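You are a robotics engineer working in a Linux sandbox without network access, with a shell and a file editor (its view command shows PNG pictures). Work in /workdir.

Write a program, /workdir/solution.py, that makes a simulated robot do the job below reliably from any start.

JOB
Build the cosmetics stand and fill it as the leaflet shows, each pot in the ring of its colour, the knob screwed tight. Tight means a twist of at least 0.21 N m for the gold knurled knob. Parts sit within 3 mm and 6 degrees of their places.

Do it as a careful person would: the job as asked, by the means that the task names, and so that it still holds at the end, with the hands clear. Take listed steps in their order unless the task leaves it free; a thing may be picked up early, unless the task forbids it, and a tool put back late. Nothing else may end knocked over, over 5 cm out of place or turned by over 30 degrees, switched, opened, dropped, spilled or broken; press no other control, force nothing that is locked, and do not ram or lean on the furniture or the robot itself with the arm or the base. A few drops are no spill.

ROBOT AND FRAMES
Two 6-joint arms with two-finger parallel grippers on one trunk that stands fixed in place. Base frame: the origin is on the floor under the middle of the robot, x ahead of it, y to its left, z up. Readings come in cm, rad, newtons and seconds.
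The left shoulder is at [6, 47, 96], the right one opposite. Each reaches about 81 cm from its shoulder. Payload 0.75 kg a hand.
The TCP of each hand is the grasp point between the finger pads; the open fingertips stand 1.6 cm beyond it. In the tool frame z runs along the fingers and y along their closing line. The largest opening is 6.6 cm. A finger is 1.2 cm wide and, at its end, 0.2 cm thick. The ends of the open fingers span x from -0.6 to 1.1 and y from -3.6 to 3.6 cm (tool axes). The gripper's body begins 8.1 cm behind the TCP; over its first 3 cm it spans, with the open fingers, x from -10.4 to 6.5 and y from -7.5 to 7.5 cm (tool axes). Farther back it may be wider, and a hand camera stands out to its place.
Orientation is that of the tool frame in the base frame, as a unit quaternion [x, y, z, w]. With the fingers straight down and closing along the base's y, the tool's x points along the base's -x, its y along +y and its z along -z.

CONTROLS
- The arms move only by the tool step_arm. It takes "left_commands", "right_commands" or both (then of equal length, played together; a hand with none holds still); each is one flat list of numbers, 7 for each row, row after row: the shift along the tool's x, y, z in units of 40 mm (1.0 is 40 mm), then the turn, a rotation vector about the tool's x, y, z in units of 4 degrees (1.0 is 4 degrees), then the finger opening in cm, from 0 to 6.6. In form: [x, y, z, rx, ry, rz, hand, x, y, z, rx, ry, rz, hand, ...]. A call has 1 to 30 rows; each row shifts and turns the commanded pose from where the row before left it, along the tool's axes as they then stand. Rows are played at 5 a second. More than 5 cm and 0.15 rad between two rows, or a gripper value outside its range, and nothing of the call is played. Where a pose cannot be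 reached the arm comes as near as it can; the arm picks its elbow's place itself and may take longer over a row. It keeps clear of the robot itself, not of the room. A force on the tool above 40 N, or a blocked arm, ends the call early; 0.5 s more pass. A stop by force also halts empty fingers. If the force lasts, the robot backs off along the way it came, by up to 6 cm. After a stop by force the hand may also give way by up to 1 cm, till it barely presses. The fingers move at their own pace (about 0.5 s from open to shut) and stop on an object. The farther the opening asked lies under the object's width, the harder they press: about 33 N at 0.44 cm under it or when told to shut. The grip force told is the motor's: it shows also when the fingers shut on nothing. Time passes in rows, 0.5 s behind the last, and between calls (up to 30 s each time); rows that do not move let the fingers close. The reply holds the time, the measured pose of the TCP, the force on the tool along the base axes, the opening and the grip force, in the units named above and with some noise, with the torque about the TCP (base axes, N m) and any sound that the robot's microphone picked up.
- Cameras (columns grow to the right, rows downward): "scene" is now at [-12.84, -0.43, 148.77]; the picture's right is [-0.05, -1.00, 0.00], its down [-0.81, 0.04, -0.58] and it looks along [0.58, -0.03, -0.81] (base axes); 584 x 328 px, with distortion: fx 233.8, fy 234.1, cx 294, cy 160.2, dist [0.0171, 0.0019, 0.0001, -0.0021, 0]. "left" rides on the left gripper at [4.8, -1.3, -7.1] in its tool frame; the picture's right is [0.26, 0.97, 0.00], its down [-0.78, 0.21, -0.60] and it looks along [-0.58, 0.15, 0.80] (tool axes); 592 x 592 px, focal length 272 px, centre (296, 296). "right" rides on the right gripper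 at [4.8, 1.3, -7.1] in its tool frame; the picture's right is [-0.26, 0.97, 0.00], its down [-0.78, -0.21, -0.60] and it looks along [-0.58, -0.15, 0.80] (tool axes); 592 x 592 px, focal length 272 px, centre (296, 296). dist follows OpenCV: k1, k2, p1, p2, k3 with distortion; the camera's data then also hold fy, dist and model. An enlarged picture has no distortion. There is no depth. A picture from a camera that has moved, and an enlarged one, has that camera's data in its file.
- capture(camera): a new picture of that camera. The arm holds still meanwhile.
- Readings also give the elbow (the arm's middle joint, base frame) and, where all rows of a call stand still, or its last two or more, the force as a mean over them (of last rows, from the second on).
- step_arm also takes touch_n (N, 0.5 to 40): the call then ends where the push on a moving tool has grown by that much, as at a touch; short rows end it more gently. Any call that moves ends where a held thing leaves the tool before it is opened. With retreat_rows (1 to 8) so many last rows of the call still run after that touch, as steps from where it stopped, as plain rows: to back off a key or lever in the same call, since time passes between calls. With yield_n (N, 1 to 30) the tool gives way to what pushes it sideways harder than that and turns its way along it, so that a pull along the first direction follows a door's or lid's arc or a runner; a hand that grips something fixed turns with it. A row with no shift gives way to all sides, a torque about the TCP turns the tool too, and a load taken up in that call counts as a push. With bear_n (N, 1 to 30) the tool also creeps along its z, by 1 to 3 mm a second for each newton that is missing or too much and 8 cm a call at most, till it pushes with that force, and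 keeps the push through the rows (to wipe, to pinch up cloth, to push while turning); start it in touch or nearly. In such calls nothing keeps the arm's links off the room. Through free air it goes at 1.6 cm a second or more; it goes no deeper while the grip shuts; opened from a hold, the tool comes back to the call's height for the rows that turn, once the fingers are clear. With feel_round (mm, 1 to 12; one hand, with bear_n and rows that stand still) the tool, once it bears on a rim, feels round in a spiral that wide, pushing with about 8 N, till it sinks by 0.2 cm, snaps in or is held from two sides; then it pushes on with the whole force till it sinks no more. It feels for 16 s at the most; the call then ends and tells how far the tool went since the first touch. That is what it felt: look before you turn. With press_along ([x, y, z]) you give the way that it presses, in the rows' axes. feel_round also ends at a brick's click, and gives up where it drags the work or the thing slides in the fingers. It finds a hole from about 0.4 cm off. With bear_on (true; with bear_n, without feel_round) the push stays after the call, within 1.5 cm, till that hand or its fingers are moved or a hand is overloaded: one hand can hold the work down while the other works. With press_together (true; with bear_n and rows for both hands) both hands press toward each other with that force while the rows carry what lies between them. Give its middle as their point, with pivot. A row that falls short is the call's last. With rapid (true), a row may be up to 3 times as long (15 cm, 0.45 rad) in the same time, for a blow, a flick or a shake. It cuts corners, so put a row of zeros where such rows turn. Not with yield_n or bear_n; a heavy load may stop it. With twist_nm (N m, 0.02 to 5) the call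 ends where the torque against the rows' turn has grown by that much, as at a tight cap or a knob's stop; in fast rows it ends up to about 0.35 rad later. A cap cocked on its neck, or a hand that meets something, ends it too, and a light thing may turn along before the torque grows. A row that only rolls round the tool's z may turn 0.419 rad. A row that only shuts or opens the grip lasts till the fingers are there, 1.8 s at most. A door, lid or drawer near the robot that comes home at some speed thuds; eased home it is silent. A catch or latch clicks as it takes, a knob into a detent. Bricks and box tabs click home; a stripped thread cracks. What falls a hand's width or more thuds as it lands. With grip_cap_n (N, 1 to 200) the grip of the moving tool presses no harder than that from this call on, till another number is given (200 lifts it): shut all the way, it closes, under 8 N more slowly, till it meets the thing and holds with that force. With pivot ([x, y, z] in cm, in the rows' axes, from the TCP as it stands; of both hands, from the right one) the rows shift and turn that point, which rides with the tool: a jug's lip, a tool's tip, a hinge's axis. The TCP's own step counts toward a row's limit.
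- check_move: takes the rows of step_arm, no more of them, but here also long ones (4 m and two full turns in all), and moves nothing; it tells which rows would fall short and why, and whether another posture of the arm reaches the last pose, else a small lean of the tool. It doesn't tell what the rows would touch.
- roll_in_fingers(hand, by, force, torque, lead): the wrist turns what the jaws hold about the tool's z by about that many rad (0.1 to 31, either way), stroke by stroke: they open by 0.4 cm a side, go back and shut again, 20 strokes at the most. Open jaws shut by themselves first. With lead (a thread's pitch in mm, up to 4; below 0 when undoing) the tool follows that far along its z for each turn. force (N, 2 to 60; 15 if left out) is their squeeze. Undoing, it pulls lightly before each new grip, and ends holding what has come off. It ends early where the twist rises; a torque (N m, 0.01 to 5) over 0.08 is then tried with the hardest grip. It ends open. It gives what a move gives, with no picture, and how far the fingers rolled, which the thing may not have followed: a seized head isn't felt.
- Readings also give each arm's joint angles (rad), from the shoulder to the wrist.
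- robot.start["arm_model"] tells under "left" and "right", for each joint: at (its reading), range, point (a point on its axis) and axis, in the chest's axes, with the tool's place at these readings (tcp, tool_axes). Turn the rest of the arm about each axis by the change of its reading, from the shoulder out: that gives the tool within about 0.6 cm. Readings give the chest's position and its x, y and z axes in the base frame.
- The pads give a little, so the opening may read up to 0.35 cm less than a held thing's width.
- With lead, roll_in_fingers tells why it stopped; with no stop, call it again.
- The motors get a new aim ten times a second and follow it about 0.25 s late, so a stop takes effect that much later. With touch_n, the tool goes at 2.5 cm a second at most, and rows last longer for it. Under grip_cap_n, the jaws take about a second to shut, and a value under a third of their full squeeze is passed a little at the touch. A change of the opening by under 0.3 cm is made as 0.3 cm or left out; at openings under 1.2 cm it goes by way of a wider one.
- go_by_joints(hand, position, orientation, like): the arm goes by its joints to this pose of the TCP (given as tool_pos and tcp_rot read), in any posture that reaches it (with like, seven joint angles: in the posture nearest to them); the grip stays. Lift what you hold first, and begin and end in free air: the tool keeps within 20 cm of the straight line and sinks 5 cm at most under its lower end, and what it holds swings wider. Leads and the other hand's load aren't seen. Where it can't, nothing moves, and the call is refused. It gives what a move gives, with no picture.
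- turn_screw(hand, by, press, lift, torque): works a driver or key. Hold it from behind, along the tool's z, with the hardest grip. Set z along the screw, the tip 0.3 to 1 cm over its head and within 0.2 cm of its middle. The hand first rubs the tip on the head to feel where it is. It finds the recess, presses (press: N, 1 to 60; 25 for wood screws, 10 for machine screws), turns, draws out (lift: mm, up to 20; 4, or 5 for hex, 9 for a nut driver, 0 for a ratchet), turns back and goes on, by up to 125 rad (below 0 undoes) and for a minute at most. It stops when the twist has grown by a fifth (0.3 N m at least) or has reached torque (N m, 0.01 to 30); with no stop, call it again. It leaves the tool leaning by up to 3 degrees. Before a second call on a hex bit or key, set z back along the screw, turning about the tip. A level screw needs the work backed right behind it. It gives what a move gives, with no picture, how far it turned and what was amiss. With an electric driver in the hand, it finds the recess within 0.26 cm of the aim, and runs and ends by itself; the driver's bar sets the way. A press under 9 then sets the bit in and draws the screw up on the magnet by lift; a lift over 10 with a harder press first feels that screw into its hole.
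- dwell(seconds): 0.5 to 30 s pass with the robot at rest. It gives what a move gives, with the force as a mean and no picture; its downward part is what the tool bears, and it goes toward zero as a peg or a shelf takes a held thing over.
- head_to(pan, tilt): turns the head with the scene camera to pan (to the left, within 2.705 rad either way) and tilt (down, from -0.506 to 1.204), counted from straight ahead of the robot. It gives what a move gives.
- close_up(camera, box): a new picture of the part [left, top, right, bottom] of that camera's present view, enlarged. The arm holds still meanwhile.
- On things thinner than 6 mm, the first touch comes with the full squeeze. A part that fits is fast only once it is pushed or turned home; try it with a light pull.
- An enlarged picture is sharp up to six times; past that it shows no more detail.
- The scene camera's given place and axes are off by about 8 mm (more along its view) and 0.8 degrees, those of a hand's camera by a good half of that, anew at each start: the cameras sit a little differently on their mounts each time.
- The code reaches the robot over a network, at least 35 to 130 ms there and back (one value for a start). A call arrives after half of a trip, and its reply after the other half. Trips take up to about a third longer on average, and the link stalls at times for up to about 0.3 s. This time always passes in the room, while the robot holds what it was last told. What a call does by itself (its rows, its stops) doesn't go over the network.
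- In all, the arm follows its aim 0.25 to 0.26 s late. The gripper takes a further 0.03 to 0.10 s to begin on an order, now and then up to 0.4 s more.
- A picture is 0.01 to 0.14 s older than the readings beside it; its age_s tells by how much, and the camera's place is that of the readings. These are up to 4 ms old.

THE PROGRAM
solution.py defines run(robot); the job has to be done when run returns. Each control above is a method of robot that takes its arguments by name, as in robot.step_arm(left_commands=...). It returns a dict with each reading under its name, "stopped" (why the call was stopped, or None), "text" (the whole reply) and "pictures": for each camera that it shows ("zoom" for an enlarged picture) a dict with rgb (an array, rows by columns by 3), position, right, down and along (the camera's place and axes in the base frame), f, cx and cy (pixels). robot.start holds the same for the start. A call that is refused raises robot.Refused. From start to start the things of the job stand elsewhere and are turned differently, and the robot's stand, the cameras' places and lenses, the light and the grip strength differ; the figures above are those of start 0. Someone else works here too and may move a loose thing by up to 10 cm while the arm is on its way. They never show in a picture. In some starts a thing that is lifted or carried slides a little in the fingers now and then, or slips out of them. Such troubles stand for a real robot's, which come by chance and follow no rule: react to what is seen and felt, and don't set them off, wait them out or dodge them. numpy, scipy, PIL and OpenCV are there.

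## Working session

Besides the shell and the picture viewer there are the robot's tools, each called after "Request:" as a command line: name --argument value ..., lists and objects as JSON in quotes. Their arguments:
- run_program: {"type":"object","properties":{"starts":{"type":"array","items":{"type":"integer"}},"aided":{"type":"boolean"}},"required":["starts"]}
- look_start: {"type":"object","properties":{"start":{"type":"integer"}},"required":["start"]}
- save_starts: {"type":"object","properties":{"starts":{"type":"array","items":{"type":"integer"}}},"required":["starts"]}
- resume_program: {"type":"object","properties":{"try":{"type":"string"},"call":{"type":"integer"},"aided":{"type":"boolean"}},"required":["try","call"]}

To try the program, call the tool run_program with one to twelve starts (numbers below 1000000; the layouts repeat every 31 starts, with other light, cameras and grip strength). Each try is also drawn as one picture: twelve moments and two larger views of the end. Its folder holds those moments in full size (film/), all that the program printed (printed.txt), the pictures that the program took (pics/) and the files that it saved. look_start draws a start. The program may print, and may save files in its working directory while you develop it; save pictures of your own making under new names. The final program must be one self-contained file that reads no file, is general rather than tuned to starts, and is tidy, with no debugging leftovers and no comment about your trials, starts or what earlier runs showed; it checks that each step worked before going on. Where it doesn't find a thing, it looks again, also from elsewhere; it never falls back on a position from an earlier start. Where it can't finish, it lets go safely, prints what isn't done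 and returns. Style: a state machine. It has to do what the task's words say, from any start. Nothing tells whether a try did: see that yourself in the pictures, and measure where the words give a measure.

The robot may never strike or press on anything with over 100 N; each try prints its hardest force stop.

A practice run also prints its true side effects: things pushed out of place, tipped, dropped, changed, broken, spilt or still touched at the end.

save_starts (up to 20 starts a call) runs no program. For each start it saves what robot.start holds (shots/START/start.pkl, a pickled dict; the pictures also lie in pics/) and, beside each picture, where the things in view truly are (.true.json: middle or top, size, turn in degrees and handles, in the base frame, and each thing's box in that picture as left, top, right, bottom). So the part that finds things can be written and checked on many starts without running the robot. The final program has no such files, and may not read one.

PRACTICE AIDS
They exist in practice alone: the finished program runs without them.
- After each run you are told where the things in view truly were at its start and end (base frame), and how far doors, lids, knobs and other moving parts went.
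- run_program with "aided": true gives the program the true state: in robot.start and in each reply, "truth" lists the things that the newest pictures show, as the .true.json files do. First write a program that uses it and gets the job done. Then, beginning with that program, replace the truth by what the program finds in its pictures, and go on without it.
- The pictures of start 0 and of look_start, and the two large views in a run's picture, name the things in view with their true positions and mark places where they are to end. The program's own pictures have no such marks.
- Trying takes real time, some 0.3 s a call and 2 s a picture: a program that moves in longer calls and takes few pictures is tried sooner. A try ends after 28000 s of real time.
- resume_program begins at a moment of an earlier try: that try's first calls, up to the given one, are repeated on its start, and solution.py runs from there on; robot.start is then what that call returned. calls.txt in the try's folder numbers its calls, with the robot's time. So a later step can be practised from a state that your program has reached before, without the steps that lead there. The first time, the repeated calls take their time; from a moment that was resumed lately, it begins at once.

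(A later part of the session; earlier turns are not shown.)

```bash
cd /workdir; cat src/a_geom.py src/b_shape.py src/c_parts.py
```

```text
from collections import Counter
from contextlib import suppress
from copy import copy
from dataclasses import dataclass, field
from enum import Enum, auto
from functools import cache, cached_property
from itertools import chain, permutations, product

import cv2
import numpy as np
from scipy.optimize import least_squares
from scipy.spatial.transform import Rotation

# ------------------------------------------------------------------ frames
# Lengths are in cm, angles in rad; a pose is a 4 x 4 matrix.

UP = np.array([0.0, 0.0, 1.0])
DEG = np.pi / 180


def pose(rot=None, pos=None):
    m = np.eye(4)
    if rot is not None:
        m[:3, :3] = rot
    if pos is not None:
        m[:3, 3] = pos
    return m


def shift(x=0.0, y=0.0, z=0.0):
    return pose(pos=(x, y, z))


def inverse(m):
    return pose(m[:3, :3].T, -m[:3, :3].T @ m[:3, 3])


def apply(m, points):
    return np.asarray(points, float) @ m[:3, :3].T + m[:3, 3]


def rot_y(a):
    c, s = np.cos(a), np.sin(a)
    return np.array([[c, 0, s], [0, 1, 0], [-s, 0, c]])


def rot_z(a):
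    c, s = np.cos(a), np.sin(a)
    return np.array([[c, -s, 0], [s, c, 0], [0, 0, 1]])


def spin(a):
    return pose(rot_z(a))


def rot_of(vector):
    return cv2.Rodrigues(np.asarray(vector, float))[0]


def vector_of(rot):
    return Rotation.from_matrix(rot).as_rotvec()


def norm(v):
    return float(np.linalg.norm(v))


def unit(v):
    return np.asarray(v, float) / (norm(v) + 1e-12)


def wrap(a, period=2 * np.pi):
    return (a + period / 2) % period - period / 2


def bearing(v):
    return float(np.arctan2(v[1], v[0]))


def yaw_of(m):
    return float(np.arctan2(m[1, 0] - m[0, 1], m[0, 0] + m[1, 1]))


def lean_of(m):
    return float(np.arccos(np.clip(m[2, 2], -1, 1)))


def upright(m, height):
    """A pose with its lean taken out, at a height."""
    return pose(rot_z(yaw_of(m)), (*m[:2, 3], height))


def turn_onto(a, b):
    """The least rotation that takes direction a to direction b."""
    axis = np.cross(a, b)
    return rot_of(unit(axis) * np.arctan2(norm(axis), np.dot(a, b)))


def nudged(m, step, about):
    """Pose m shifted by step[:3] and turned by step[3:] about a point, all in the outer frame."""
    rot = rot_of(step[3:])
    return pose(rot, about + step[:3] - rot @ about) @ m


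def step_between(a, b, about):
    """The step for which nudged(a, step, about) is b."""
    d = b @ inverse(a)
    return np.r_[apply(d, about) - about, vector_of(d[:3, :3])]


def blend(a, b, share):
    return nudged(a, step_between(a, b, a[:3, 3]) * share, a[:3, 3])


def apart(a, b):
    """The distance and the angle between two poses."""
    step = step_between(a, b, a[:3, 3])
    return norm(step[:3]), norm(step[3:])


# ------------------------------------------------------------------ shapes

class Shape:
    """A rigid thing: solids (tubes, boxes, balls) that take up room, and edges that show in pictures."""

    PITCH = 0.06
    SKIN = 0.02

    def __init__(self, balls=()):
        self.tubes, self.boxes, self.balls = np.zeros((0, 6)), np.zeros((0, 2, 3)), np.reshape(balls, (-1, 4))
        self.marks, self.walls, self.paints = np.zeros((0, 6)), [], []

    def line(self, a, b):
        a, b = np.array(a, float), np.array(b, float)
        n = int(norm(b - a) / self.PITCH + 1.37)
        t = (np.arange(n)[:, None] + 0.5) / n
        self.marks = np.r_[self.marks, np.c_[a + (b - a) * t, np.tile(unit(b - a), (n, 1))]]

    def loop(self, corners):
        for a, b in zip(corners, np.roll(corners, 1, axis=0)):
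            self.line(a, b)

    def square(self, half, z):
        self.loop([(half, half, z), (-half, half, z), (-half, -half, z), (half, -half, z)])

    def circle(self, r, z, at=(0, 0)):
        n = int(2 * np.pi * r / self.PITCH + 1.37)
        a = np.arange(n) * 2 * np.pi / n
        c, s = np.cos(a), np.sin(a)
        self.marks = np.r_[self.marks, np.c_[at[0] + r * c, at[1] + r * s, np.full(n, z), -s, c, np.zeros(n)]]

    def tube(self, inner, outer, low, high, at=(0, 0), outline=True):
        self.tubes = np.r_[self.tubes, [(*at, inner, outer, low, high)]]
        if outline:
            self.walls.append((*at, outer, low, high))

    def box(self, a, b, quarter=0, edges="top side bottom"):
        ends = np.array([a, b]) @ rot_z(quarter * np.pi / 2).T
        lo, hi = ends.min(0), ends.max(0)
        self.boxes = np.r_[self.boxes, [(lo, hi)]]
        ring = np.array([(lo[0], lo[1], 0), (hi[0], lo[1], 0), (hi[0], hi[1], 0), (lo[0], hi[1], 0)])
        bottom, top = ring + lo[2] * UP, ring + hi[2] * UP
        if "top" in edges:
            self.loop(top)
        if "bottom" in edges:
            self.loop(bottom)
        if "side" in edges:
            for p, q in zip(bottom, top):
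                self.line(p, q)

    def paint(self, colour, start, end):
        """Notes the colour of a round surface that runs from one (radius, height) to another."""
        share, a = (np.arange(60) + 0.5) / 60, np.arange(60) * 2.39996
        r, z = (np.array(start) + share[:, None] * np.subtract(end, start)).T
        self.paints.append((colour, np.c_[r * np.cos(a), r * np.sin(a), z]))

    @cached_property
    def bounds(self):
        """The lowest and the highest corner of a box round all solids."""
        x, y, _, r, low, high = self.tubes.T
        ends = np.r_[np.c_[x - r, y - r, low], np.c_[x + r, y + r, high], self.boxes.reshape(-1, 3),
                     self.balls[:, :3] - self.balls[:, 3:], self.balls[:, :3] + self.balls[:, 3:]]
        return np.array([ends.min(0), ends.max(0)])

    def distance(self, points, within=np.inf):
        """Each point's distance from the solids; beyond `within` it may be told too small."""
        out = box_distance(points, self.bounds[None])[:, 0]
        near = out < within
        if near.any():
            p = points[near]
            x, y, inner, outer, low, high = self.tubes.T
            r = np.hypot(p[:, :1] - x, p[:, 1:2] - y)
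            side = np.maximum(np.where(inner > 0, inner - r, -np.inf), r - outer)
            end = np.maximum(low - p[:, 2:], p[:, 2:] - high)
            tubes = np.hypot(side.clip(0), end.clip(0)) + np.maximum(side, end).clip(max=0)
            balls = np.linalg.norm(p[:, None] - self.balls[:, :3], axis=2) - self.balls[:, 3]
            out[near] = np.c_[tubes, box_distance(p, self.boxes), balls].min(1)
        return out

    def edges(self, eye):
        """Points and tangents of all edges, with the outlines of round walls as seen from eye."""
        out = [self.marks]
        for x, y, r, low, high in self.walls:
            n = int((high - low) / self.PITCH + 1.37)
            z = low + (high - low) * (np.arange(n) + 0.5) / n
            to_eye = eye[:2] - (x, y)
            half = np.arccos(min(r / (norm(to_eye) + 1e-9), 1.0))
            for a in bearing(to_eye) + np.array([half, -half]):
                rows = np.tile([x + r * np.cos(a), y + r * np.sin(a), 0, 0, 0, 1.0], (n, 1))
                rows[:, 2] = z
                out.append(rows)
        return np.concatenate(out)

    def hides(self, points, eye, skin=SKIN):
        """Which points this shape hides from eye; a skin below 0 makes its solids larger."""
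        ray = eye - points
        ray[np.abs(ray) < 1e-9] = 1e-9
        hidden = crosses(points, ray, self.bounds[None], min(skin, 0))
        if not hidden.any():
            return hidden
        p, ray = points[hidden], ray[hidden]
        x, y, inner, outer, low, high = self.tubes.T
        ta, tb = (low + skin - p[:, 2:]) / ray[:, 2:], (high - skin - p[:, 2:]) / ray[:, 2:]
        px, py, a = p[:, :1] - x, p[:, 1:2] - y, ray[:, :1] ** 2 + ray[:, 1:2] ** 2
        mid = -(px * ray[:, :1] + py * ray[:, 1:2]) / a
        miss = px ** 2 + py ** 2 - mid ** 2 * a
        wide = np.sqrt(np.maximum((outer - skin) ** 2 - miss, 0) / a)
        bore = np.sqrt(np.maximum(np.where(inner > 0, inner + skin, 0) ** 2 - miss, 0) / a)
        enter = np.maximum(np.minimum(ta, tb), mid - wide).clip(0)
        leave = np.minimum(np.maximum(ta, tb), mid + wide).clip(max=1)
        by_tubes = ((enter < leave) & ((enter < mid - bore) | (leave > mid + bore))).any(1)
        to_balls = self.balls[:, :3] - p[:, None]
        along = ((to_balls * ray[:, None]).sum(2) / (ray ** 2).sum(1, keepdims=True)).clip(0, 1)
        by_balls = (np.linalg.norm(to_balls - along[..., None] * ray[:, None], axis=2) < self.balls[:, 3] - skin).any(1)
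        hidden[hidden] = by_tubes | by_balls | crosses(p, ray, self.boxes, skin)
        return hidden


def box_distance(points, boxes):
    out = np.maximum(boxes[:, 0] - points[:, None], points[:, None] - boxes[:, 1])
    return np.linalg.norm(out.clip(0), axis=2) + out.max(2, initial=-np.inf).clip(max=0)


def crosses(points, rays, boxes, skin):
    """Which of the stretches from points along rays pass through any of the boxes."""
    ta = (boxes[:, 0] + skin - points[:, None]) / rays[:, None]
    tb = (boxes[:, 1] - skin - points[:, None]) / rays[:, None]
    return (np.minimum(ta, tb).max(2, initial=0) < np.maximum(ta, tb).min(2, initial=1)).any(1)


# ------------------------------------------------------------------ the parts
# A part's frame stands at the middle of its base, with z up its axis.

TABLE, MAT = 74.0, 75.0
MAT_HALF = np.array([15.45, 38.95])
RACKS = np.array([(8.6, y, 0) for y in (-15.0, -19.0, -23.0, -27.0)])
RAILS = np.array([-2.2, 16.0, 0.7])
RING_CIRCLE, SOCKET_CIRCLE = 5.7, 5.0
PLATE, SQUARE_TOP, POST_TOP = 0.99, 10.19, 20.58
DIVIDER_MIDDLE = 5.24
FINGERTIP = 1.6


def diagonal(k, radius):
    return rot_z((k + 0.5) * np.pi / 2)[:2, 0] * radius


def add_pan(s, inner, outer, plate, rim, under=0.0, bore=0.0):
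    s.tube(bore, outer - under, 0, plate, outline=False)
    s.tube(inner, outer, under, rim)
    for r, z in ((outer, rim), (inner, rim), (inner, max(plate, 0.5)), (outer, under)):
        s.circle(r, z)


def add_ring(s, inner, outer, low, high, at=(0, 0), chamfer=0.1):
    s.tube(inner, outer, low, high - chamfer, at)
    s.tube(inner + chamfer, outer, low, high, at, outline=False)
    for r, z in ((outer, high), (outer, low), (inner, low), (inner + chamfer, high), (inner, high - chamfer)):
        s.circle(r, z, at)


def add_square_hub(s, low, high):
    s.box((-1.3, -1.3, low), (1.3, 1.3, high))
    s.square(0.655, high)


def ring_points(k):
    """Points on top of one of the foot's coloured rings."""
    a = np.linspace(0, 2 * np.pi, 40)
    return np.c_[diagonal(k, RING_CIRCLE) + 2.27 * np.c_[np.cos(a), np.sin(a)], np.full(40, 1.59)]


def pan_shape():
    """What of the foot looks the same however it is turned."""
    s = Shape()
    add_pan(s, 9.2, 9.5, PLATE, 2.08, 0.28)
    return s


def foot_shape():
    s = pan_shape()
    for k in range(4):
        add_ring(s, 2.064, 2.4, PLATE, 1.59, diagonal(k, RING_CIRCLE))
        for side in (1, -1):
            s.box((8.32, side * 0.255, PLATE), (9.12, side * 0.54, 1.96), k, "top side")
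    s.box((-0.478, -0.478, PLATE), (0.478, 0.478, SQUARE_TOP))
    s.tube(0, 0.426, SQUARE_TOP, 18.59)
    s.tube(0, 0.398, 18.59, POST_TOP - 0.13)
    s.tube(0, 0.3, 18.59, POST_TOP, outline=False)
    for r, z in ((0.426, 18.59), (0.398, POST_TOP - 0.13), (0.3, POST_TOP)):
        s.circle(r, z)
    s.paint("white", (2.0, PLATE), (9.0, PLATE))
    return s


def column_shape():
    s = Shape()
    add_square_hub(s, 0, 7.0)
    for k in range(4):
        for side in (1, -1):
            s.box((1.3, side * 0.244, 0), (1.99, side * 0.549, 7.0), k)
    s.paint("white", (0.85, 7.0), (1.2, 7.0))
    return s


def pot_shape(colour):
    s = Shape()
    s.tube(0, 2.0, 0, 4.08)
    s.tube(0, 1.85, 0, 4.2, outline=False)
    for r, z in ((2.0, 0.05), (2.0, 1.0), (2.0, 2.32), (2.0, 2.87), (1.85, 4.2)):
        s.circle(r, z)
    s.paint(colour, (0.5, 4.2), (1.8, 4.2))
    s.paint(colour, (2.0, 2.5), (2.0, 4.0))
    return s


def divider_shape():
    s = Shape()
    s.box((-3.8, -0.2, 0), (3.8, 0.2, 6.0))
    s.paints.append(("pale", np.array(list(product(np.linspace(-3.3, 3.3, 7), (-0.2, 0.2), (3.5, 4.5, 5.5, 6.0))))))
    return s


def tray_shape():
    s = Shape()
    add_pan(s, 6.93, 7.2, 0.5, 1.0, 0.2, 0.6)
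    for k in range(4):
        add_ring(s, 1.04, 1.345, 0.5, 2.1, diagonal(k, SOCKET_CIRCLE))
    add_square_hub(s, 0.5, 2.6)
    s.paint("white", (2.0, 0.5), (6.8, 0.5))
    return s


def lipstick_shape():
    s = Shape()
    s.tube(0, 1.0, 0, 7.1)
    s.tube(0, 0.89, 0, 7.2, outline=False)
    for r, z in ((1.0, 0), (1.0, 2.6), (0.89, 7.2)):
        s.circle(r, z)
    s.paint("gold", (1.0, 0.2), (1.0, 2.4))
    s.paint("red", (1.0, 2.8), (1.0, 7.1))
    return s


def spacer_shape():
    s = Shape()
    add_ring(s, 0.47, 1.1, 0, 6.6)
    s.paint("gold", (1.1, 0.1), (1.1, 6.5))
    return s


def washer_shape():
    s = Shape()
    add_ring(s, 0.44, 1.2, 0, 0.4, chamfer=0.07)
    s.paint("white", (0.65, 0.4), (1.05, 0.4))
    return s


def dish_shape():
    s = Shape()
    add_pan(s, 5.045, 5.305, 0.39, 1.39, 0.48, 0.47)
    add_ring(s, 0.47, 1.3, 0.39, 1.59)
    s.paint("pink", (1.7, 0.6), (4.85, 0.6))
    return s


def knob_shape():
    s = Shape()
    s.tube(0, 0.98, 0, 0.94)
    s.tube(0, 1.45, 0.94, 2.17)
    s.tube(0, 1.08, 2.17, 2.55, outline=False)
    for r, z in ((0.98, 0), (1.45, 0.94), (1.45, 2.17), (1.08, 2.55)):
        s.circle(r, z)
    s.paint("gold", (1.45, 1.0), (1.45, 2.1))
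    s.paint("gold", (1.4, 2.2), (0.9, 2.55))
    return s


def mat_shape():
    s = Shape()
    s.box((*-MAT_HALF, TABLE - MAT), (*MAT_HALF, 0), edges="top")
    return s


def racks_shape():
    """The dividers' racks, in the mat's frame."""
    s = Shape()
    for middle, y, _ in RACKS:
        for x in (middle - 2.65, middle + 2.65):
            for side in (1, -1):
                s.box((x - 0.55, y + side * 0.25, 0), (x + 0.55, y + side * 0.55, 1.5), edges="")
    return s


def rails_shape():
    """The rails that bear the washer, in its frame."""
    s = Shape()
    for side in (1, -1):
        s.box((side * 0.55, -1.9, -RAILS[2]), (side * 0.85, 1.9, 0), edges="")
    return s


def block(a, b):
    s = Shape()
    s.box(a, b, edges="")
    return s


def room_shapes():
    """The table, the walls of its alcove and the room that the leaflet takes, in the mat's frame."""
    return [block((-22.5, -62, -9), (49, 62, TABLE - MAT)), block((-22.5, -75, -9), (60, -61.5, 150)),
            block((-60, 61.5, -9), (60, 75, 150)), block((21, -36, -1), (49, 24, 30))]


def platform_shape():
    """The robot's own platform, in the base frame."""
    return block((-30, -60, 70), (17.5, 60, 83))


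@dataclass(eq=False)
class Grip:
    """A way to hold a part: the tool's pose in the part's frame, and the part's width there."""
    tool: np.ndarray
    width: float
    cost: float


def grips(width, height, bite, tilts, x=0.0, about=0.0, cost=0.0):
    """Grips that cross the part's axis at a height, a bite behind the fingertips; the first tilt is the best."""
    return [Grip(shift(x, 0, height) @ spin(about * DEG) @ pose(rot_y(np.pi - t * DEG)) @ shift(z=bite - FINGERTIP),
                 width, cost + 0.3 * k) for k, t in enumerate(tilts)]


@dataclass(eq=False)
class Kind:
    name: str
    shape: Shape
    folds: int            # turns about its axis that leave it the same; 0 for a round part
    colour: str
    patch: tuple          # the height and the radius of what has that colour
    level: float          # the height of its seat on the stand
    mouths: list          # for each guide on its way down to the seat: where on its x axis it enters, and how high
    grips: list
    can_lie: bool = False
    drop: float = 0.0     # how far over its seat it is let go
    squeeze: float = 200  # the hardest grip, in N, that it is given
    play: tuple = (0.07, 0.07, 0.4)   # how near the hand has to bring it over a guide

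    @property
    def radius(self):
        return float(self.shape.bounds[1, 0])

    @property
    def half_width(self):
        return float(self.shape.bounds[1, 1])

    @property
    def height(self):
        return float(self.shape.bounds[1, 2])

    @property
    def middle(self):
        return UP * min(self.height / 2, self.patch[0])

    @property
    def turns(self):
        return TURNS[::len(TURNS) // (self.folds or len(TURNS))]

    @property
    def depth(self):
        """How far it goes down from the first guide to its seat."""
        return self.mouths[0][1] - self.level

    @cached_property
    def outline(self):
        """Some points all over it."""
        return self.shape.marks[::max(len(self.shape.marks) // 110, 1), :3]

    def turned_like(self, place, other):
        """A pose that is the same as place to this part, turned about its axis to be nearest to another."""
        turn = yaw_of(inverse(place) @ other)
        return place @ spin(turn - wrap(turn, 2 * np.pi / self.folds) if self.folds else turn)


TURNS = np.array([spin(a * DEG) for a in range(0, 360, 15)])
LYING = (55, 62, 75, 90, -90, 110, -110, 125, -125)
ROUND_POST, SQUARE_POST = (0, POST_TOP), (0, SQUARE_TOP)
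FOOT = Kind("foot", foot_shape(), 4, "white", (1.0, 8.0), 0, [],
            grips(0.8, 19.2, 1.3, (30, 15, 45, 0, 58)) + grips(0.8, 20.2, 0.5, (15, 0, 30, 45), cost=2))
PUSHES = [grip for about in (0, 25, -25, 50, -50)
          for grip in grips(0.0, 0.95, 0.0, (40, 50, 30, 60), x=-10.6, about=about, cost=abs(about) / 50)]
COLUMN = Kind("column", column_shape(), 4, "white", (7.0, 1.6), PLATE, [ROUND_POST, SQUARE_POST],
              grips(3.98, 5.5, 1.6, (57, 65, 73)) + grips(3.68, 5.5, 1.9, (57, 65, 73), about=45, cost=1.5)
              + grips(3.98, 5.5, 1.2, (30, 45) + LYING, cost=3), True)
POTS = [Kind(f"{colour} pot", pot_shape(colour), 0, colour, (3.8, 1.9), PLATE, [(0, 1.59)],
             grips(4.0, 3.2, 1.2, (30, 20, 42, 10, 52)) + grips(4.0, 2.7, 0.8, LYING, cost=2), True, squeeze=3.5)
        for colour in ("blue", "purple", "green", "yellow")]
DIVIDER = Kind("divider", divider_shape(), 2, "pink", (6.0, 1.0), PLATE, [(-3.5, 7.99), (3.5, 2.08)],
               grips(0.4, 4.9, 1.4, (40, 50, 32, 60), x=-1.8), play=(0.07, 0.025, 0.4))
TRAY = Kind("tray", tray_shape(), 4, "white", (0.5, 6.0), 7.99, [ROUND_POST, SQUARE_POST],
            grips(2.6, 1.95, 0.9, (35, 42, 28, 50)))
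LIPSTICK = Kind("lipstick", lipstick_shape(), 0, "red", (4.9, 1.6), 8.49, [(0, 10.09)],
                grips(2.0, 5.8, 1.3, (35, 25, 45, 12, 55, 65)) + grips(2.0, 5.2, 0.45, LYING, cost=2), True, squeeze=12)
SPACER = Kind("spacer", spacer_shape(), 0, "gold", (3.3, 1.8), 10.59, [ROUND_POST],
              grips(2.2, 5.5, 1.3, (35, 45, 25, 55, 65, 75)) + grips(2.2, 5.0, 0.5, LYING, cost=2), True)
DISH = Kind("dish", dish_shape(), 0, "pink", (0.6, 4.8), 17.19, [ROUND_POST],
            grips(2.6, 1.4, 0.45, (28, 20, 36, 45, 52)))
WASHER = Kind("washer", washer_shape(), 0, "white", (0.4, 1.1), 18.79, [ROUND_POST],
              grips(2.4, 0.2, 0.3, (20, 10, 30, 40)), drop=0.7)
KNOB = Kind("knob", knob_shape(), 0, "gold", (1.8, 1.4), 19.19, [ROUND_POST],
            grips(2.9, 1.6, 0.9, (0,)) + grips(2.9, 1.6, 0.7, (30, 42, 52), cost=1))
LEAFLET = [[COLUMN], POTS, [DIVIDER] * 4, [TRAY], [LIPSTICK] * 4, [SPACER], [DISH], [WASHER], [KNOB]]
```

```bash
cd /workdir; cat src/d_vision.py src/e_arm.py
```

```text
# ------------------------------------------------------------------ pictures

def camera_pose(picture):
    axes = np.array([picture["right"], picture["down"], picture["along"]]).T
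    return pose(Rotation.from_matrix(axes).as_matrix(), picture["position"])


def stitched(tiles):
    """One picture out of enlarged ones that were taken from the same place."""
    f = np.mean([t["f"] for t in tiles])
    centres = [np.array([t["cx"], t["cy"]]) for t in tiles]
    low = np.min([-c / t["f"] for t, c in zip(tiles, centres)], 0)
    high = np.max([(t["rgb"].shape[1::-1] - c) / t["f"] for t, c in zip(tiles, centres)], 0)
    size = ((high - low) * f).astype(int)
    rgb = np.zeros((size[1], size[0], 3), np.uint8)
    for t, c in zip(tiles, centres):
        scale = f / t["f"]
        warp = np.c_[np.eye(2) * scale, (0.5 - c) * scale - low * f - 0.5]
        cv2.warpAffine(np.asarray(t["rgb"], np.uint8), warp, size.tolist(), rgb, cv2.INTER_LINEAR, cv2.BORDER_TRANSPARENT)
    return dict(tiles[0], rgb=rgb, f=f, cx=-low[0] * f, cy=-low[1] * f)


class View:
    """One picture without distortion, and the pose of its camera (z along the view)."""

    BINS = 8

    def __init__(self, picture):
        self.f, self.centre = picture["f"], np.array([picture["cx"], picture["cy"]]) - 0.5
        self.rgb = np.ascontiguousarray(picture["rgb"], np.uint8)
        self.pose = camera_pose(picture)
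        self.size = np.array(self.rgb.shape[1::-1])
        tone = (np.arange(256, dtype=np.float32) / 255 + 0.01) ** 0.65 * 255
        self.tone = cv2.GaussianBlur(tone[self.rgb], (0, 0), 0.9)
        gx = cv2.Sobel(self.tone, cv2.CV_32F, 1, 0) / 8
        gy = cv2.Sobel(self.tone, cv2.CV_32F, 0, 1) / 8
        xx, yy, xy = (gx * gx).sum(2), (gy * gy).sum(2), (gx * gy).sum(2)
        self.slope = np.sqrt((xx + yy + np.hypot(xx - yy, 2 * xy)) / 2)
        self.facing = np.arctan2(2 * xy, xx - yy) / 2
        self.grain = float(np.clip(np.percentile(self.slope[::3, ::3], 35), 0.5, 3.0))
        self._gaps = None

    @property
    def eye(self):
        return self.pose[:3, 3]

    def project(self, points):
        """Pixels and depths of points."""
        local = (np.asarray(points, float) - self.eye) @ self.pose[:3, :3]
        depth = np.maximum(local[..., 2:], 1e-3)
        return self.centre + self.f * local[..., :2] / depth, depth[..., 0]

    def shows(self, pixels, border=2):
        return ((pixels >= border) & (pixels <= self.size - 1 - border)).all(-1)

    def ground(self, pixels, height):
        """Where the rays through these pixels meet a level plane."""
        flat = (np.asarray(pixels, float) - self.centre) / self.f
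        rays = np.concatenate([flat, np.ones_like(flat[..., :1])], -1) @ self.pose[:3, :3].T
        return self.eye + rays * (height - self.eye[2]) / rays[..., 2:]

    def sample(self, image, points):
        """The values of an image of this view where it shows a table of points; 0 outside it."""
        at = self.project(points)[0].clip(-9999, 9999).astype(np.float32)
        return cv2.remap(image, at[..., 0], at[..., 1], cv2.INTER_LINEAR)

    def gaps(self):
        """For each edge direction, every pixel's distance from the next edge of that direction."""
        if self._gaps is None:
            rows, cols = np.indices(self.slope.shape, np.float32)
            dx, dy = np.cos(self.facing), np.sin(self.facing)
            ridge = self.slope > 2.2 * self.grain + 0.6
            for s in (1, -1):
                ridge &= self.slope >= cv2.remap(self.slope, cols + s * dx, rows + s * dy, cv2.INTER_LINEAR)
            _, labels, stats, _ = cv2.connectedComponentsWithStats(ridge.astype(np.uint8))
            ridge &= stats[labels, cv2.CC_STAT_AREA] >= 6
            maps = []
            for b in range(self.BINS):
                alike = np.abs(wrap(self.facing - b * np.pi / self.BINS, np.pi)) < 0.33
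                maps.append(cv2.distanceTransform((~(ridge & alike)).astype(np.uint8), cv2.DIST_L2, 3))
            self._gaps = np.minimum(maps, 200)
        return self._gaps

    def crossings(self, pixels, normals, reach):
        """Edges met along each normal: their offsets in pixels and their weights (0 where there is none)."""
        steps = np.arange(-reach - 2, reach + 3)
        tangents = normals[:, ::-1] * (1, -1)
        profile = 0
        for along in (-1.5, 0, 1.5):
            at = ((pixels + along * tangents)[:, None] + steps[:, None] * normals[:, None]).astype(np.float32)
            profile = profile + cv2.remap(self.tone, at[..., 0], at[..., 1], cv2.INTER_LINEAR,
                                          borderMode=cv2.BORDER_REPLICATE) / 3
        slope = np.linalg.norm(profile[:, 2:] - profile[:, :-2], axis=2) / 2
        before, here, after = slope[:, :-2], slope[:, 1:-1], slope[:, 2:]
        peak = (here >= before) & (here > after) & (here > 1.5 * self.grain + 0.4)
        offsets = steps[2:-2] + np.clip((after - before) / (2 * (2 * here - before - after) + 1e-6), -0.5, 0.5)
        return offsets, np.where(peak, here ** 2 / (here ** 2 + (3 * self.grain + 1) ** 2), 0)


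def hidden(points, eye, bodies, skin):
    """Which points the bodies (shapes with their poses) hide from eye."""
    out = np.zeros(len(points), bool)
    if len(points):
        middle = points.mean(0)
        ray, size = middle - eye, np.linalg.norm(points - middle, axis=1).max()
        for shape, place in bodies:
            to_body = apply(place, shape.bounds.mean(0)) - eye
            aside = norm(to_body - ray * min(max(to_body @ ray / (ray @ ray), 0), 1))
            if aside < size + norm(shape.bounds[1] - shape.bounds[0]) / 2:
                back = inverse(place)
                out[~out] = shape.hides(apply(back, points[~out]), apply(back, eye), skin)
    return out


def visible_edges(view, bodies, others, spacing):
    """Points and tangents of the edges of bodies that the view can show, some spacing pixels apart."""
    found = []
    for shape, place in bodies:
        rows = shape.edges(apply(inverse(place), view.eye))
        points, tangents = apply(place, rows[:, :3]), rows[:, 3:] @ place[:3, :3].T
        pixels, depth = view.project(points)
        length = np.linalg.norm(view.project(points + tangents * Shape.PITCH)[0] - pixels, axis=1)
        keep = view.shows(pixels) & (depth > 1) & ((np.arange(len(rows)) * 0.618034) % 1 < length / spacing)
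        found.append(np.c_[points, tangents][keep])
    found = np.concatenate(found)
    for group, skin in ((bodies, Shape.SKIN), (others, -0.05)):
        found = found[~hidden(found[:, :3], view.eye, group, skin)]
    return found[:, :3], found[:, 3:]


def image_motion(view, points, tangents, about):
    """Pixels, edge normals, and how the pixels move with a step of the body (see nudged)."""
    pixels, depth = view.project(points)
    flat = (pixels - view.centre) / view.f
    axes = view.pose[:3, :3].T
    by_shift = (axes[:2] - flat[..., None] * axes[2]) * (view.f / depth)[:, None, None]
    along = (by_shift * tangents[:, None]).sum(2)
    normals = along[:, ::-1] * (1, -1) / (np.linalg.norm(along, axis=1, keepdims=True) + 1e-9)
    return pixels, normals, np.concatenate([by_shift, np.cross((points - about)[:, None], by_shift)], 2)


def spread(place=0.0, height=None, lean=0.0, yaw=None):
    """A square root of the covariance of a step: cm sideways and upward, degrees of lean and yaw."""
    height, yaw = place if height is None else height, lean if yaw is None else yaw
    return np.diag([place, place, height, lean * DEG, lean * DEG, yaw * DEG])


@dataclass
class Fit:
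    pose: np.ndarray
    match: float          # share of the visible edges that the pictures show
    count: int            # number of edge points that could be seen
    doubt: np.ndarray     # standard error of the step at the body's middle


def best_of(fits):
    return max(fits, key=lambda fit: fit.match)


class Fitter:
    """Finds the pose of rigidly joined shapes from their edges in some views."""

    def __init__(self, views, bodies, others=(), middle=(0, 0, 0)):
        self.views, self.bodies, self.others, self.middle = views, bodies, list(others), middle
        self.rng = np.random.default_rng(0)

    def edges(self, view, place, spacing):
        return visible_edges(view, [(s, place @ m) for s, m in self.bodies], self.others, spacing)

    def search(self, guess, root, keep):
        """The best few poses near a guess, by annealed sampling."""
        about = apply(guess, self.middle)
        tables = []
        for view in self.views:
            points, tangents = self.edges(view, guess, 5)
            pick = self.rng.permutation(len(points))[:260 // len(self.views)]
            if len(pick) > 5:
                pixels, normals, motion = image_motion(view, points[pick], tangents[pick], about)
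                bins = np.round(np.arctan2(normals[:, 1], normals[:, 0]) / np.pi * View.BINS).astype(int)
                tables.append((view, pixels, (motion @ root).astype(np.float32), bins % View.BINS))
        if not tables:
            return [guess]
        size = root.shape[1]
        cloud = self.rng.normal(size=(2500, size)).astype(np.float32)
        stiff = sum(np.einsum("nij,nik->jk", m, m) / len(m) for _, _, m, _ in tables) / len(tables)
        blur = np.sqrt(np.trace(stiff)) / 4
        for _ in range(9):
            blur = max(blur, 1.2)
            score = -0.004 * (cloud ** 2).sum(1)
            for view, pixels, motion, bins in tables:
                at = np.rint(pixels[..., None] + motion @ cloud.T).astype(int)
                gap = view.gaps()[bins[:, None], at[:, 1].clip(0, view.size[1] - 1),
                                  at[:, 0].clip(0, view.size[0] - 1)]
                score += (1 / (1 + (gap / blur) ** 2)).mean(0) / len(tables)
            cloud = cloud[np.argsort(-score)[:70]]
            if blur <= 1.2:
                break
            scatter = np.linalg.cholesky(np.linalg.inv(stiff / (1.3 * blur) ** 2 + 4 * np.eye(size)))
            noise = self.rng.normal(size=(1050, size)) @ scatter.T
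            cloud = np.r_[cloud, np.tile(cloud, (15, 1)) + noise].astype(np.float32)
            blur *= 0.62
        best = []
        for c in cloud:
            if len(best) < keep and all((c - b) @ stiff @ (c - b) > 9 for b in best):
                best.append(c)
        return [nudged(guess, root @ b, about) for b in best]

    def refine(self, place, guess, root, widths=(5.0, 3.0, 1.8, 1.0)):
        """Robust least squares on the edge offsets, with the guess and its spread as a prior."""
        about = apply(guess, self.middle)
        z = np.linalg.lstsq(root, step_between(guess, place, about), rcond=None)[0]
        match, count, system = 0.0, 0, np.eye(len(z))
        for width in widths:
            place = nudged(guess, root @ z, about)
            reach, rows, offsets, weights = int(2 * width + 2), [], [], []
            for view in self.views:
                points, tangents = self.edges(view, place, 5)
                if len(points):
                    pixels, normals, motion = image_motion(view, points, tangents, apply(place, self.middle))
                    o, w = view.crossings(pixels, normals, reach)
                    rows.append((motion * normals[..., None]).sum(1) @ root)
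                    offsets.append(o)
                    weights.append(w)
            if not rows:
                break
            rows, offsets, weights = np.concatenate(rows), np.concatenate(offsets), np.concatenate(weights)
            index, change = np.arange(len(rows)), np.zeros(len(z))
            for _ in range(5):
                miss = offsets - (rows @ change)[:, None]
                pull = weights / (1 + (miss / width) ** 2) ** 2
                best = pull.argmax(1)
                w = pull[index, best] / (2.5 * width) ** 2
                system = rows.T @ (rows * w[:, None]) + np.eye(len(z))
                change = np.linalg.solve(system, rows.T @ (w * offsets[index, best]) - z)
            z = z + change
            miss = offsets - (rows @ change)[:, None]
            match, count = float((np.sqrt(weights) * np.exp(-(miss / 1.5) ** 4)).max(1).mean()), len(rows)
        doubt = np.sqrt(np.diag(root @ np.linalg.solve(system, root.T)))
        return Fit(nudged(guess, root @ z, about), match, count, doubt)

    def find(self, guess, root, keep=3):
        return best_of(self.refine(p, guess, root) for p in self.search(guess, root, keep))


# ------------------------------------------------------------------ arms

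class Trouble(Exception):
    """A step did not work as planned."""


class Linkage:
    """Kinematics and bulk of one arm; joint angles are counted alike on both sides."""

    UPPER, CRANK, FORE, HAND = np.hypot(30, 6), np.arctan2(6, 30), 30.0, 19.97
    REACH = 59.0
    LOW = np.array([-2.0, -1.60, 0.15, -2.6, 0.25, -2.9])
    HIGH = np.array([2.0, 1.15, 2.80, 2.6, 2.05, 2.9])

    def __init__(self, hand, chest):
        self.hand, self.base = hand, shift(*np.add(chest, (6, 47 * hand, 0)))
        self.finger = np.array([(x, r + 0.05 * (FINGERTIP - z), z, r)
                                for z in (1.45, 1.0, 0.4, -0.3, -1.1, -2.0, -3.0, -4.2, -5.5, -7.0)
                                for r in [np.interp(z, (-4, 1.6), (1.05, 0.13))]
                                for half in [np.interp(z, (-6, -5, 1.6), (2.0, 2.7, 0.6)) - r]
                                for x in np.linspace(-half, half, 4 if z > -2.5 else 3)])
        self.palm = np.array([(x, y, -9.3, 1.7) for x in (-1.2, 1.2) for y in np.linspace(-6.2, 6.2, 7)]
                             + [(-1.4, y, -12.0, 3.1) for y in (-1.5, 1.5)]
                             + [(x, y, -12.3, 2.6) for x in (-5.5, -7.5, -9.5) for y in (-1, 1)]
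                             + [(3.5, -1.4 * hand, -9.0, 1.5), (5.4, -1.45 * hand, -7.9, 1.8), (0, 0, -16, 3.8)])

    def chain(self, q):
        """The tool's pose, and the places of wrist and elbow."""
        waist = self.base[:3, :3] @ rot_z(q[0])
        elbow = self.base[:3, 3] + waist @ rot_y(q[1] + self.CRANK)[:, 2] * self.UPPER
        fore = waist @ rot_y(q[1] + q[2])
        wrist = elbow + fore[:, 2] * self.FORE
        rot = fore @ rot_z(q[3]) @ rot_y(q[4]) @ rot_z(q[5])
        return pose(rot, wrist + rot[:, 2] * self.HAND), wrist, elbow

    def tool(self, q):
        return self.chain(q)[0]

    def wrist(self, tools):
        """The wrist's place, counted from the shoulder."""
        return (tools[..., :3, 3] - tools[..., :3, 2] * self.HAND - self.base[:3, 3]) @ self.base[:3, :3]

    def posture(self, tools):
        """The joint angles for each tool pose, with the wrist bent forward."""
        w = self.wrist(tools)
        span = np.linalg.norm(w, axis=-1)
        waist = np.arctan2(w[..., 1], w[..., 0])
        bend = np.arccos(np.clip((span ** 2 - self.UPPER ** 2 - self.FORE ** 2) / (2 * self.UPPER * self.FORE), -1, 1))
        upper = np.arccos(w[..., 2] / span) - np.arctan2(self.FORE * np.sin(bend), self.UPPER + self.FORE * np.cos(bend))
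        cw, sw, cp, sp = np.cos(waist), np.sin(waist), np.cos(upper + bend), np.sin(upper + bend)
        fore = np.stack([np.stack(axis, -1) for axis in
                         ((cw * cp, sw * cp, -sp), (-sw, cw, 0 * sw), (cw * sp, sw * sp, cp))], -2)
        r = fore @ self.base[:3, :3].T @ tools[..., :3, :3]
        return np.stack([waist, upper - self.CRANK, bend + self.CRANK, np.arctan2(r[..., 1, 2], r[..., 0, 2]),
                         np.arccos(np.clip(r[..., 2, 2], -1, 1)), np.arctan2(r[..., 2, 1], -r[..., 2, 0])], -1)

    def reaches(self, tools, spare=0.0):
        q = self.posture(tools)
        within = ((q > self.LOW + 0.1 * spare) & (q < self.HIGH - 0.1 * spare)).all(-1)
        return within & (np.linalg.norm(self.wrist(tools), axis=-1) < self.REACH - spare)

    def fingers(self, opening):
        """Balls (middle and radius) that fill the fingers, in the tool's frame."""
        one = self.finger + (0, opening / 2, 0, 0)
        return np.r_[one, one * (1, -1, 1, 1)]

    def bulk(self, q, opening, load=()):
        """Balls that fill the forearm, the gripper and its load, in the base frame."""
        tool, wrist, elbow = self.chain(q)
        hand = np.r_[self.fingers(opening), self.palm, np.reshape(load, (-1, 4))]
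        fore = np.c_[np.linspace(wrist, elbow, 6), np.full(6, 4.3)]
        return np.r_[np.c_[apply(tool, hand[:, :3]), hand[:, 3]], fore]


class Arm(Linkage):
    """One arm with its gripper and camera. Poses are true ones; `read` is the arm as its motors tell it."""

    OPEN, EMPTY = 6.6, 0.15
    SAG = np.array([0, 0.015, 0.010, 0, 0, 0])
    BACK_OFF = np.array([0.009, 0.032, 0.018, 0, 0, 0])
    SLACK = 1.0           # how far the command has to rise before a hand that came down follows

    def __init__(self, robot, side, chest):
        super().__init__(1 if side == "left" else -1, chest)
        self.robot, self.side, self.read = robot, side, Linkage(self.hand, chest)
        self.offsets, self.mount_error, self.mount, self.lens = np.zeros(6), np.eye(4), None, None
        self.take_readings(robot.start)
        self.aim, self.opening = self.read_pose, self.OPEN
        self.park = self.posture(pose(rot_y(np.pi), (24, 39 * self.hand, 109)))

    def take_readings(self, reply):
        turn, place, self.width = (reply[f"{self.side}_{name}"] for name in ("tcp_rot", "tool_pos", "gripper_width"))
        self.read_pose = pose(Rotation.from_quat(turn).as_matrix(), place)

    def find_mount(self):
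        """Notes where the readings put the camera on the resting hand."""
        self.call("dwell", seconds=1.0)
        before = self.read_pose
        self.lens = self.robot.capture(camera=self.side)["pictures"][self.side]
        self.call("dwell", seconds=0.5)
        self.mount = inverse(blend(before, self.read_pose, 0.5)) @ camera_pose(self.lens)

    @property
    def joints(self):
        return self.read.posture(self.read_pose) + self.offsets

    @property
    def pose(self):
        return self.tool(self.joints)

    def aim_for(self, true):
        """The command for a true pose, if the joints give way as they do now."""
        return self.read.tool(self.posture(true) - self.joints + self.read.posture(self.aim))

    def as_read(self, move):
        return self.read_pose[:3, :3] @ self.pose[:3, :3].T @ move

    def screen(self):
        """The fingers, as they hide things from the hand's own camera."""
        return Shape(self.fingers(self.width)), self.pose

    def look(self, points=None, margin=0.0):
        """A view of the hand's camera: the whole picture, or enlarged round some points."""
        box = None
        if points is not None:
            local = apply(inverse(self.pose @ self.mount_error @ self.mount), points)
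            depth = np.maximum(local[:, 2:], 2.0)
            pixels = self.lens["f"] * local[:, :2] / depth + (self.lens["cx"], self.lens["cy"])
            whole = self.lens["rgb"].shape[0]
            size = max(np.ptp(pixels, axis=0).max() + 2 * margin * self.lens["f"] / depth.min(), whole / 4)
            if size < 0.85 * whole:
                corner = ((pixels.min(0) + pixels.max(0) - size) / 2).clip(0, whole - size - 0.1)
                box = np.r_[corner, corner + size].round(1).tolist()
        if box:
            view = View(self.robot.close_up(camera=self.side, box=box)["pictures"]["zoom"])
        else:
            view = View(self.robot.capture(camera=self.side)["pictures"][self.side])
        self.read_pose = view.pose @ inverse(self.mount)
        view.pose = self.pose @ self.mount_error @ self.mount
        return view

    def call(self, control, **arguments):
        try:
            reply = getattr(self.robot, control)(**arguments)
        except self.robot.Refused as refusal:
            self.aim = self.read_pose
            raise Trouble(f"the {self.side} arm refused a move: {refusal}")
        self.take_readings(reply)
        return reply

    def play(self, aims, **options):
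        """Steps the command through these poses, one row each."""
        for first in range(0, len(aims), 30):
            rows = []
            for aim in aims[first:first + 30]:
                step = inverse(self.aim) @ aim
                move, turn = (step[:3, 3] / 4).round(3), (vector_of(step[:3, :3]) / (4 * DEG)).round(3)
                self.aim = self.aim @ pose(rot_of(turn * 4 * DEG), move * 4)
                rows += [*move.tolist(), *turn.tolist(), float(self.opening)]
            reply = self.call("step_arm", **{f"{self.side}_commands": rows}, **options)
            if reply["stopped"]:
                self.aim = self.read_pose
                raise Trouble(f"the {self.side} arm stopped: {reply['stopped']}")

    @staticmethod
    def paced(path, shift_step, turn_step):
        """Poses along a path (a function of the share of the way), at most these steps apart, easing in and out."""
        shares = np.linspace(0, 1, 25)
        poses = [path(share) for share in shares]
        steps = np.array([step_between(a, b, a[:3, 3]) for a, b in zip(poses, poses[1:])])
        sizes = np.maximum(np.linalg.norm(steps[:, :3], axis=1) / shift_step, np.linalg.norm(steps[:, 3:], axis=1) / turn_step)
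        way = np.r_[0, np.cumsum(sizes + 1e-6)]
        speeds = np.ones(int(way[-1]) + (3 if way[-1] > 2 else 1))
        if len(speeds) > 3:
            speeds[[0, 1, -2, -1]] = 0.3, 0.7, 0.7, 0.3
        return [path(share) for share in np.interp(np.cumsum(speeds) / speeds.sum() * way[-1], way, shares)]

    def travel(self, postures):
        """Goes through these postures, with all joints moving evenly between them."""
        aims, here = [], self.read.posture(self.aim)
        for q in postures:
            there = q - self.offsets - self.SAG
            aims += self.paced(lambda share: self.read.tool(here + share * (there - here)), 4.4, 0.13)
            here = there
        self.play(aims)
        if norm(self.pose[:3, 3] - self.tool(postures[-1])[:3, 3]) > 4:
            self.aim = self.read_pose
            raise Trouble(f"the {self.side} arm fell short")

    def glide(self, *moves, step=1.5, **options):
        """Shifts the tool along straight lines."""
        aims = [self.aim]
        for move in map(self.as_read, moves):
            start = aims[-1]
            aims += self.paced(lambda share: shift(*move * share) @ start, step, 1.0)
        self.play(aims[1:], **options)

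    def draw(self, move, step=1.0):
        """Shifts the tool by at least about this much, however far its command lies the other way."""
        way, goal = unit(move), self.pose[:3, 3] + move
        for _ in range(5):
            short = (goal - self.pose[:3, 3]) @ way
            if short > 0.3:
                self.glide(way * (short + 0.6 * self.SLACK), step=step)

    def steer(self, target, step):
        """Moves and turns the tool in a straight line to a pose."""
        start = self.pose
        self.play(self.paced(lambda share: self.aim_for(blend(start, target, share)), step, 0.04 * step))

    def settle(self, frame, target, play, onward=-UP, rounds=6):
        """Brings a frame that rides with the tool to a target pose, and tells whether it is within the play.

        The joints stick, so each try comes from the same side, the one from which the tool is to go onward.
        """
        tool = target @ inverse(frame)
        turns_back = self.posture(shift(*onward) @ tool) - self.posture(tool) < (-0.001, -np.inf, -0.003, 0, 0, 0)
        back_off = np.where(turns_back, -self.BACK_OFF, self.BACK_OFF)
        for done in range(rounds + 1):
            here = self.pose @ frame
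            miss = step_between(here, target, here[:3, 3])
            square = norm(miss[3:]) < 0.6 * DEG or done > 2
            near = norm(miss[:3] @ target[:3, :3] / play) < 1
            if done == rounds or done and square and near:
                return near
            if square:
                aim = shift(*self.as_read(miss[:3]) * (0.75 if done > 1 else 1)) @ self.aim
            else:
                aim = self.aim_for(tool)
            q = self.read.posture(aim)
            back = shift(*self.read.chain(q - back_off)[1] - self.read.chain(q)[1]) @ aim
            start = self.aim
            away = self.paced(lambda share: blend(start, back, share), 2.0, 0.08)
            self.play([*(away if len(away) > 1 else [blend(start, back, 0.5), back]), blend(back, aim, 0.5), aim, aim])

    def feel(self, width, force):
        """Presses what the hand holds down, and feels round for a hole in a spiral of this width in mm."""
        with suppress(Trouble):
            self.play([self.aim] * 2, bear_n=force, feel_round=width, press_along=(-self.pose[2, :3]).round(3).tolist())

    def grip(self, opening, **options):
        self.opening = opening
        self.play([self.aim], **options)

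    def swing(self, q):
        """Goes by the joints to a posture."""
        aim = self.read.tool(q)
        signs = np.array([-self.hand, 1, 1, -self.hand, 1, -self.hand])
        reply = self.call("go_by_joints", hand=self.side, position=aim[:3, 3].tolist(),
                          orientation=Rotation.from_matrix(aim[:3, :3]).as_quat().tolist(),
                          like=np.insert(q * signs, 2, 0).tolist())
        self.aim = self.read_pose if reply["stopped"] else aim
        if reply["stopped"]:
            raise Trouble(f"the {self.side} arm stopped: {reply['stopped']}")

    def stow(self):
        """Goes to the parking posture without knowing the room: folded close when it starts on the outer side."""
        q = self.joints
        if q[0] * self.hand > -0.1:
            folded = np.array([q[0], -0.87, 1.9, 0, 1.95, np.pi / 2 * self.hand])
            self.swing(folded)
            self.swing(np.r_[self.park[0], folded[1:]])
        elif self.pose[2, 3] < self.tool(self.park)[2, 3] - 3:
            self.swing(np.minimum(q + (0, -0.22, 0, 0, 0.22, 0), self.HIGH))
        self.swing(self.park)


class Head:
    """The scene camera, which stays turned to the table."""

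    def __init__(self, robot, pan):
        self.robot, self.correction = robot, np.eye(4)
        robot.head_to(pan=pan, tilt=0.9)
        self.whole = View(robot.capture(camera="scene")["pictures"]["scene"])

    def look(self, points, columns=1, rows=1):
        """A view round some points, stitched from enlarged pictures."""
        pixels = self.whole.project(apply(inverse(self.correction), points))[0]
        low, high = pixels.min(0).clip(0, self.whole.size - 20), pixels.max(0).clip(20, self.whole.size)
        tile, tiles = (high - low) / (columns, rows), []
        for at in np.ndindex(columns, rows):
            box = np.r_[(low + tile * at - 3).clip(0), np.minimum(low + tile * at + tile + 3, self.whole.size)]
            tiles.append(self.robot.close_up(camera="scene", box=box.tolist())["pictures"]["zoom"])
        view = View(stitched(tiles))
        view.pose = self.correction @ view.pose
        return view
```

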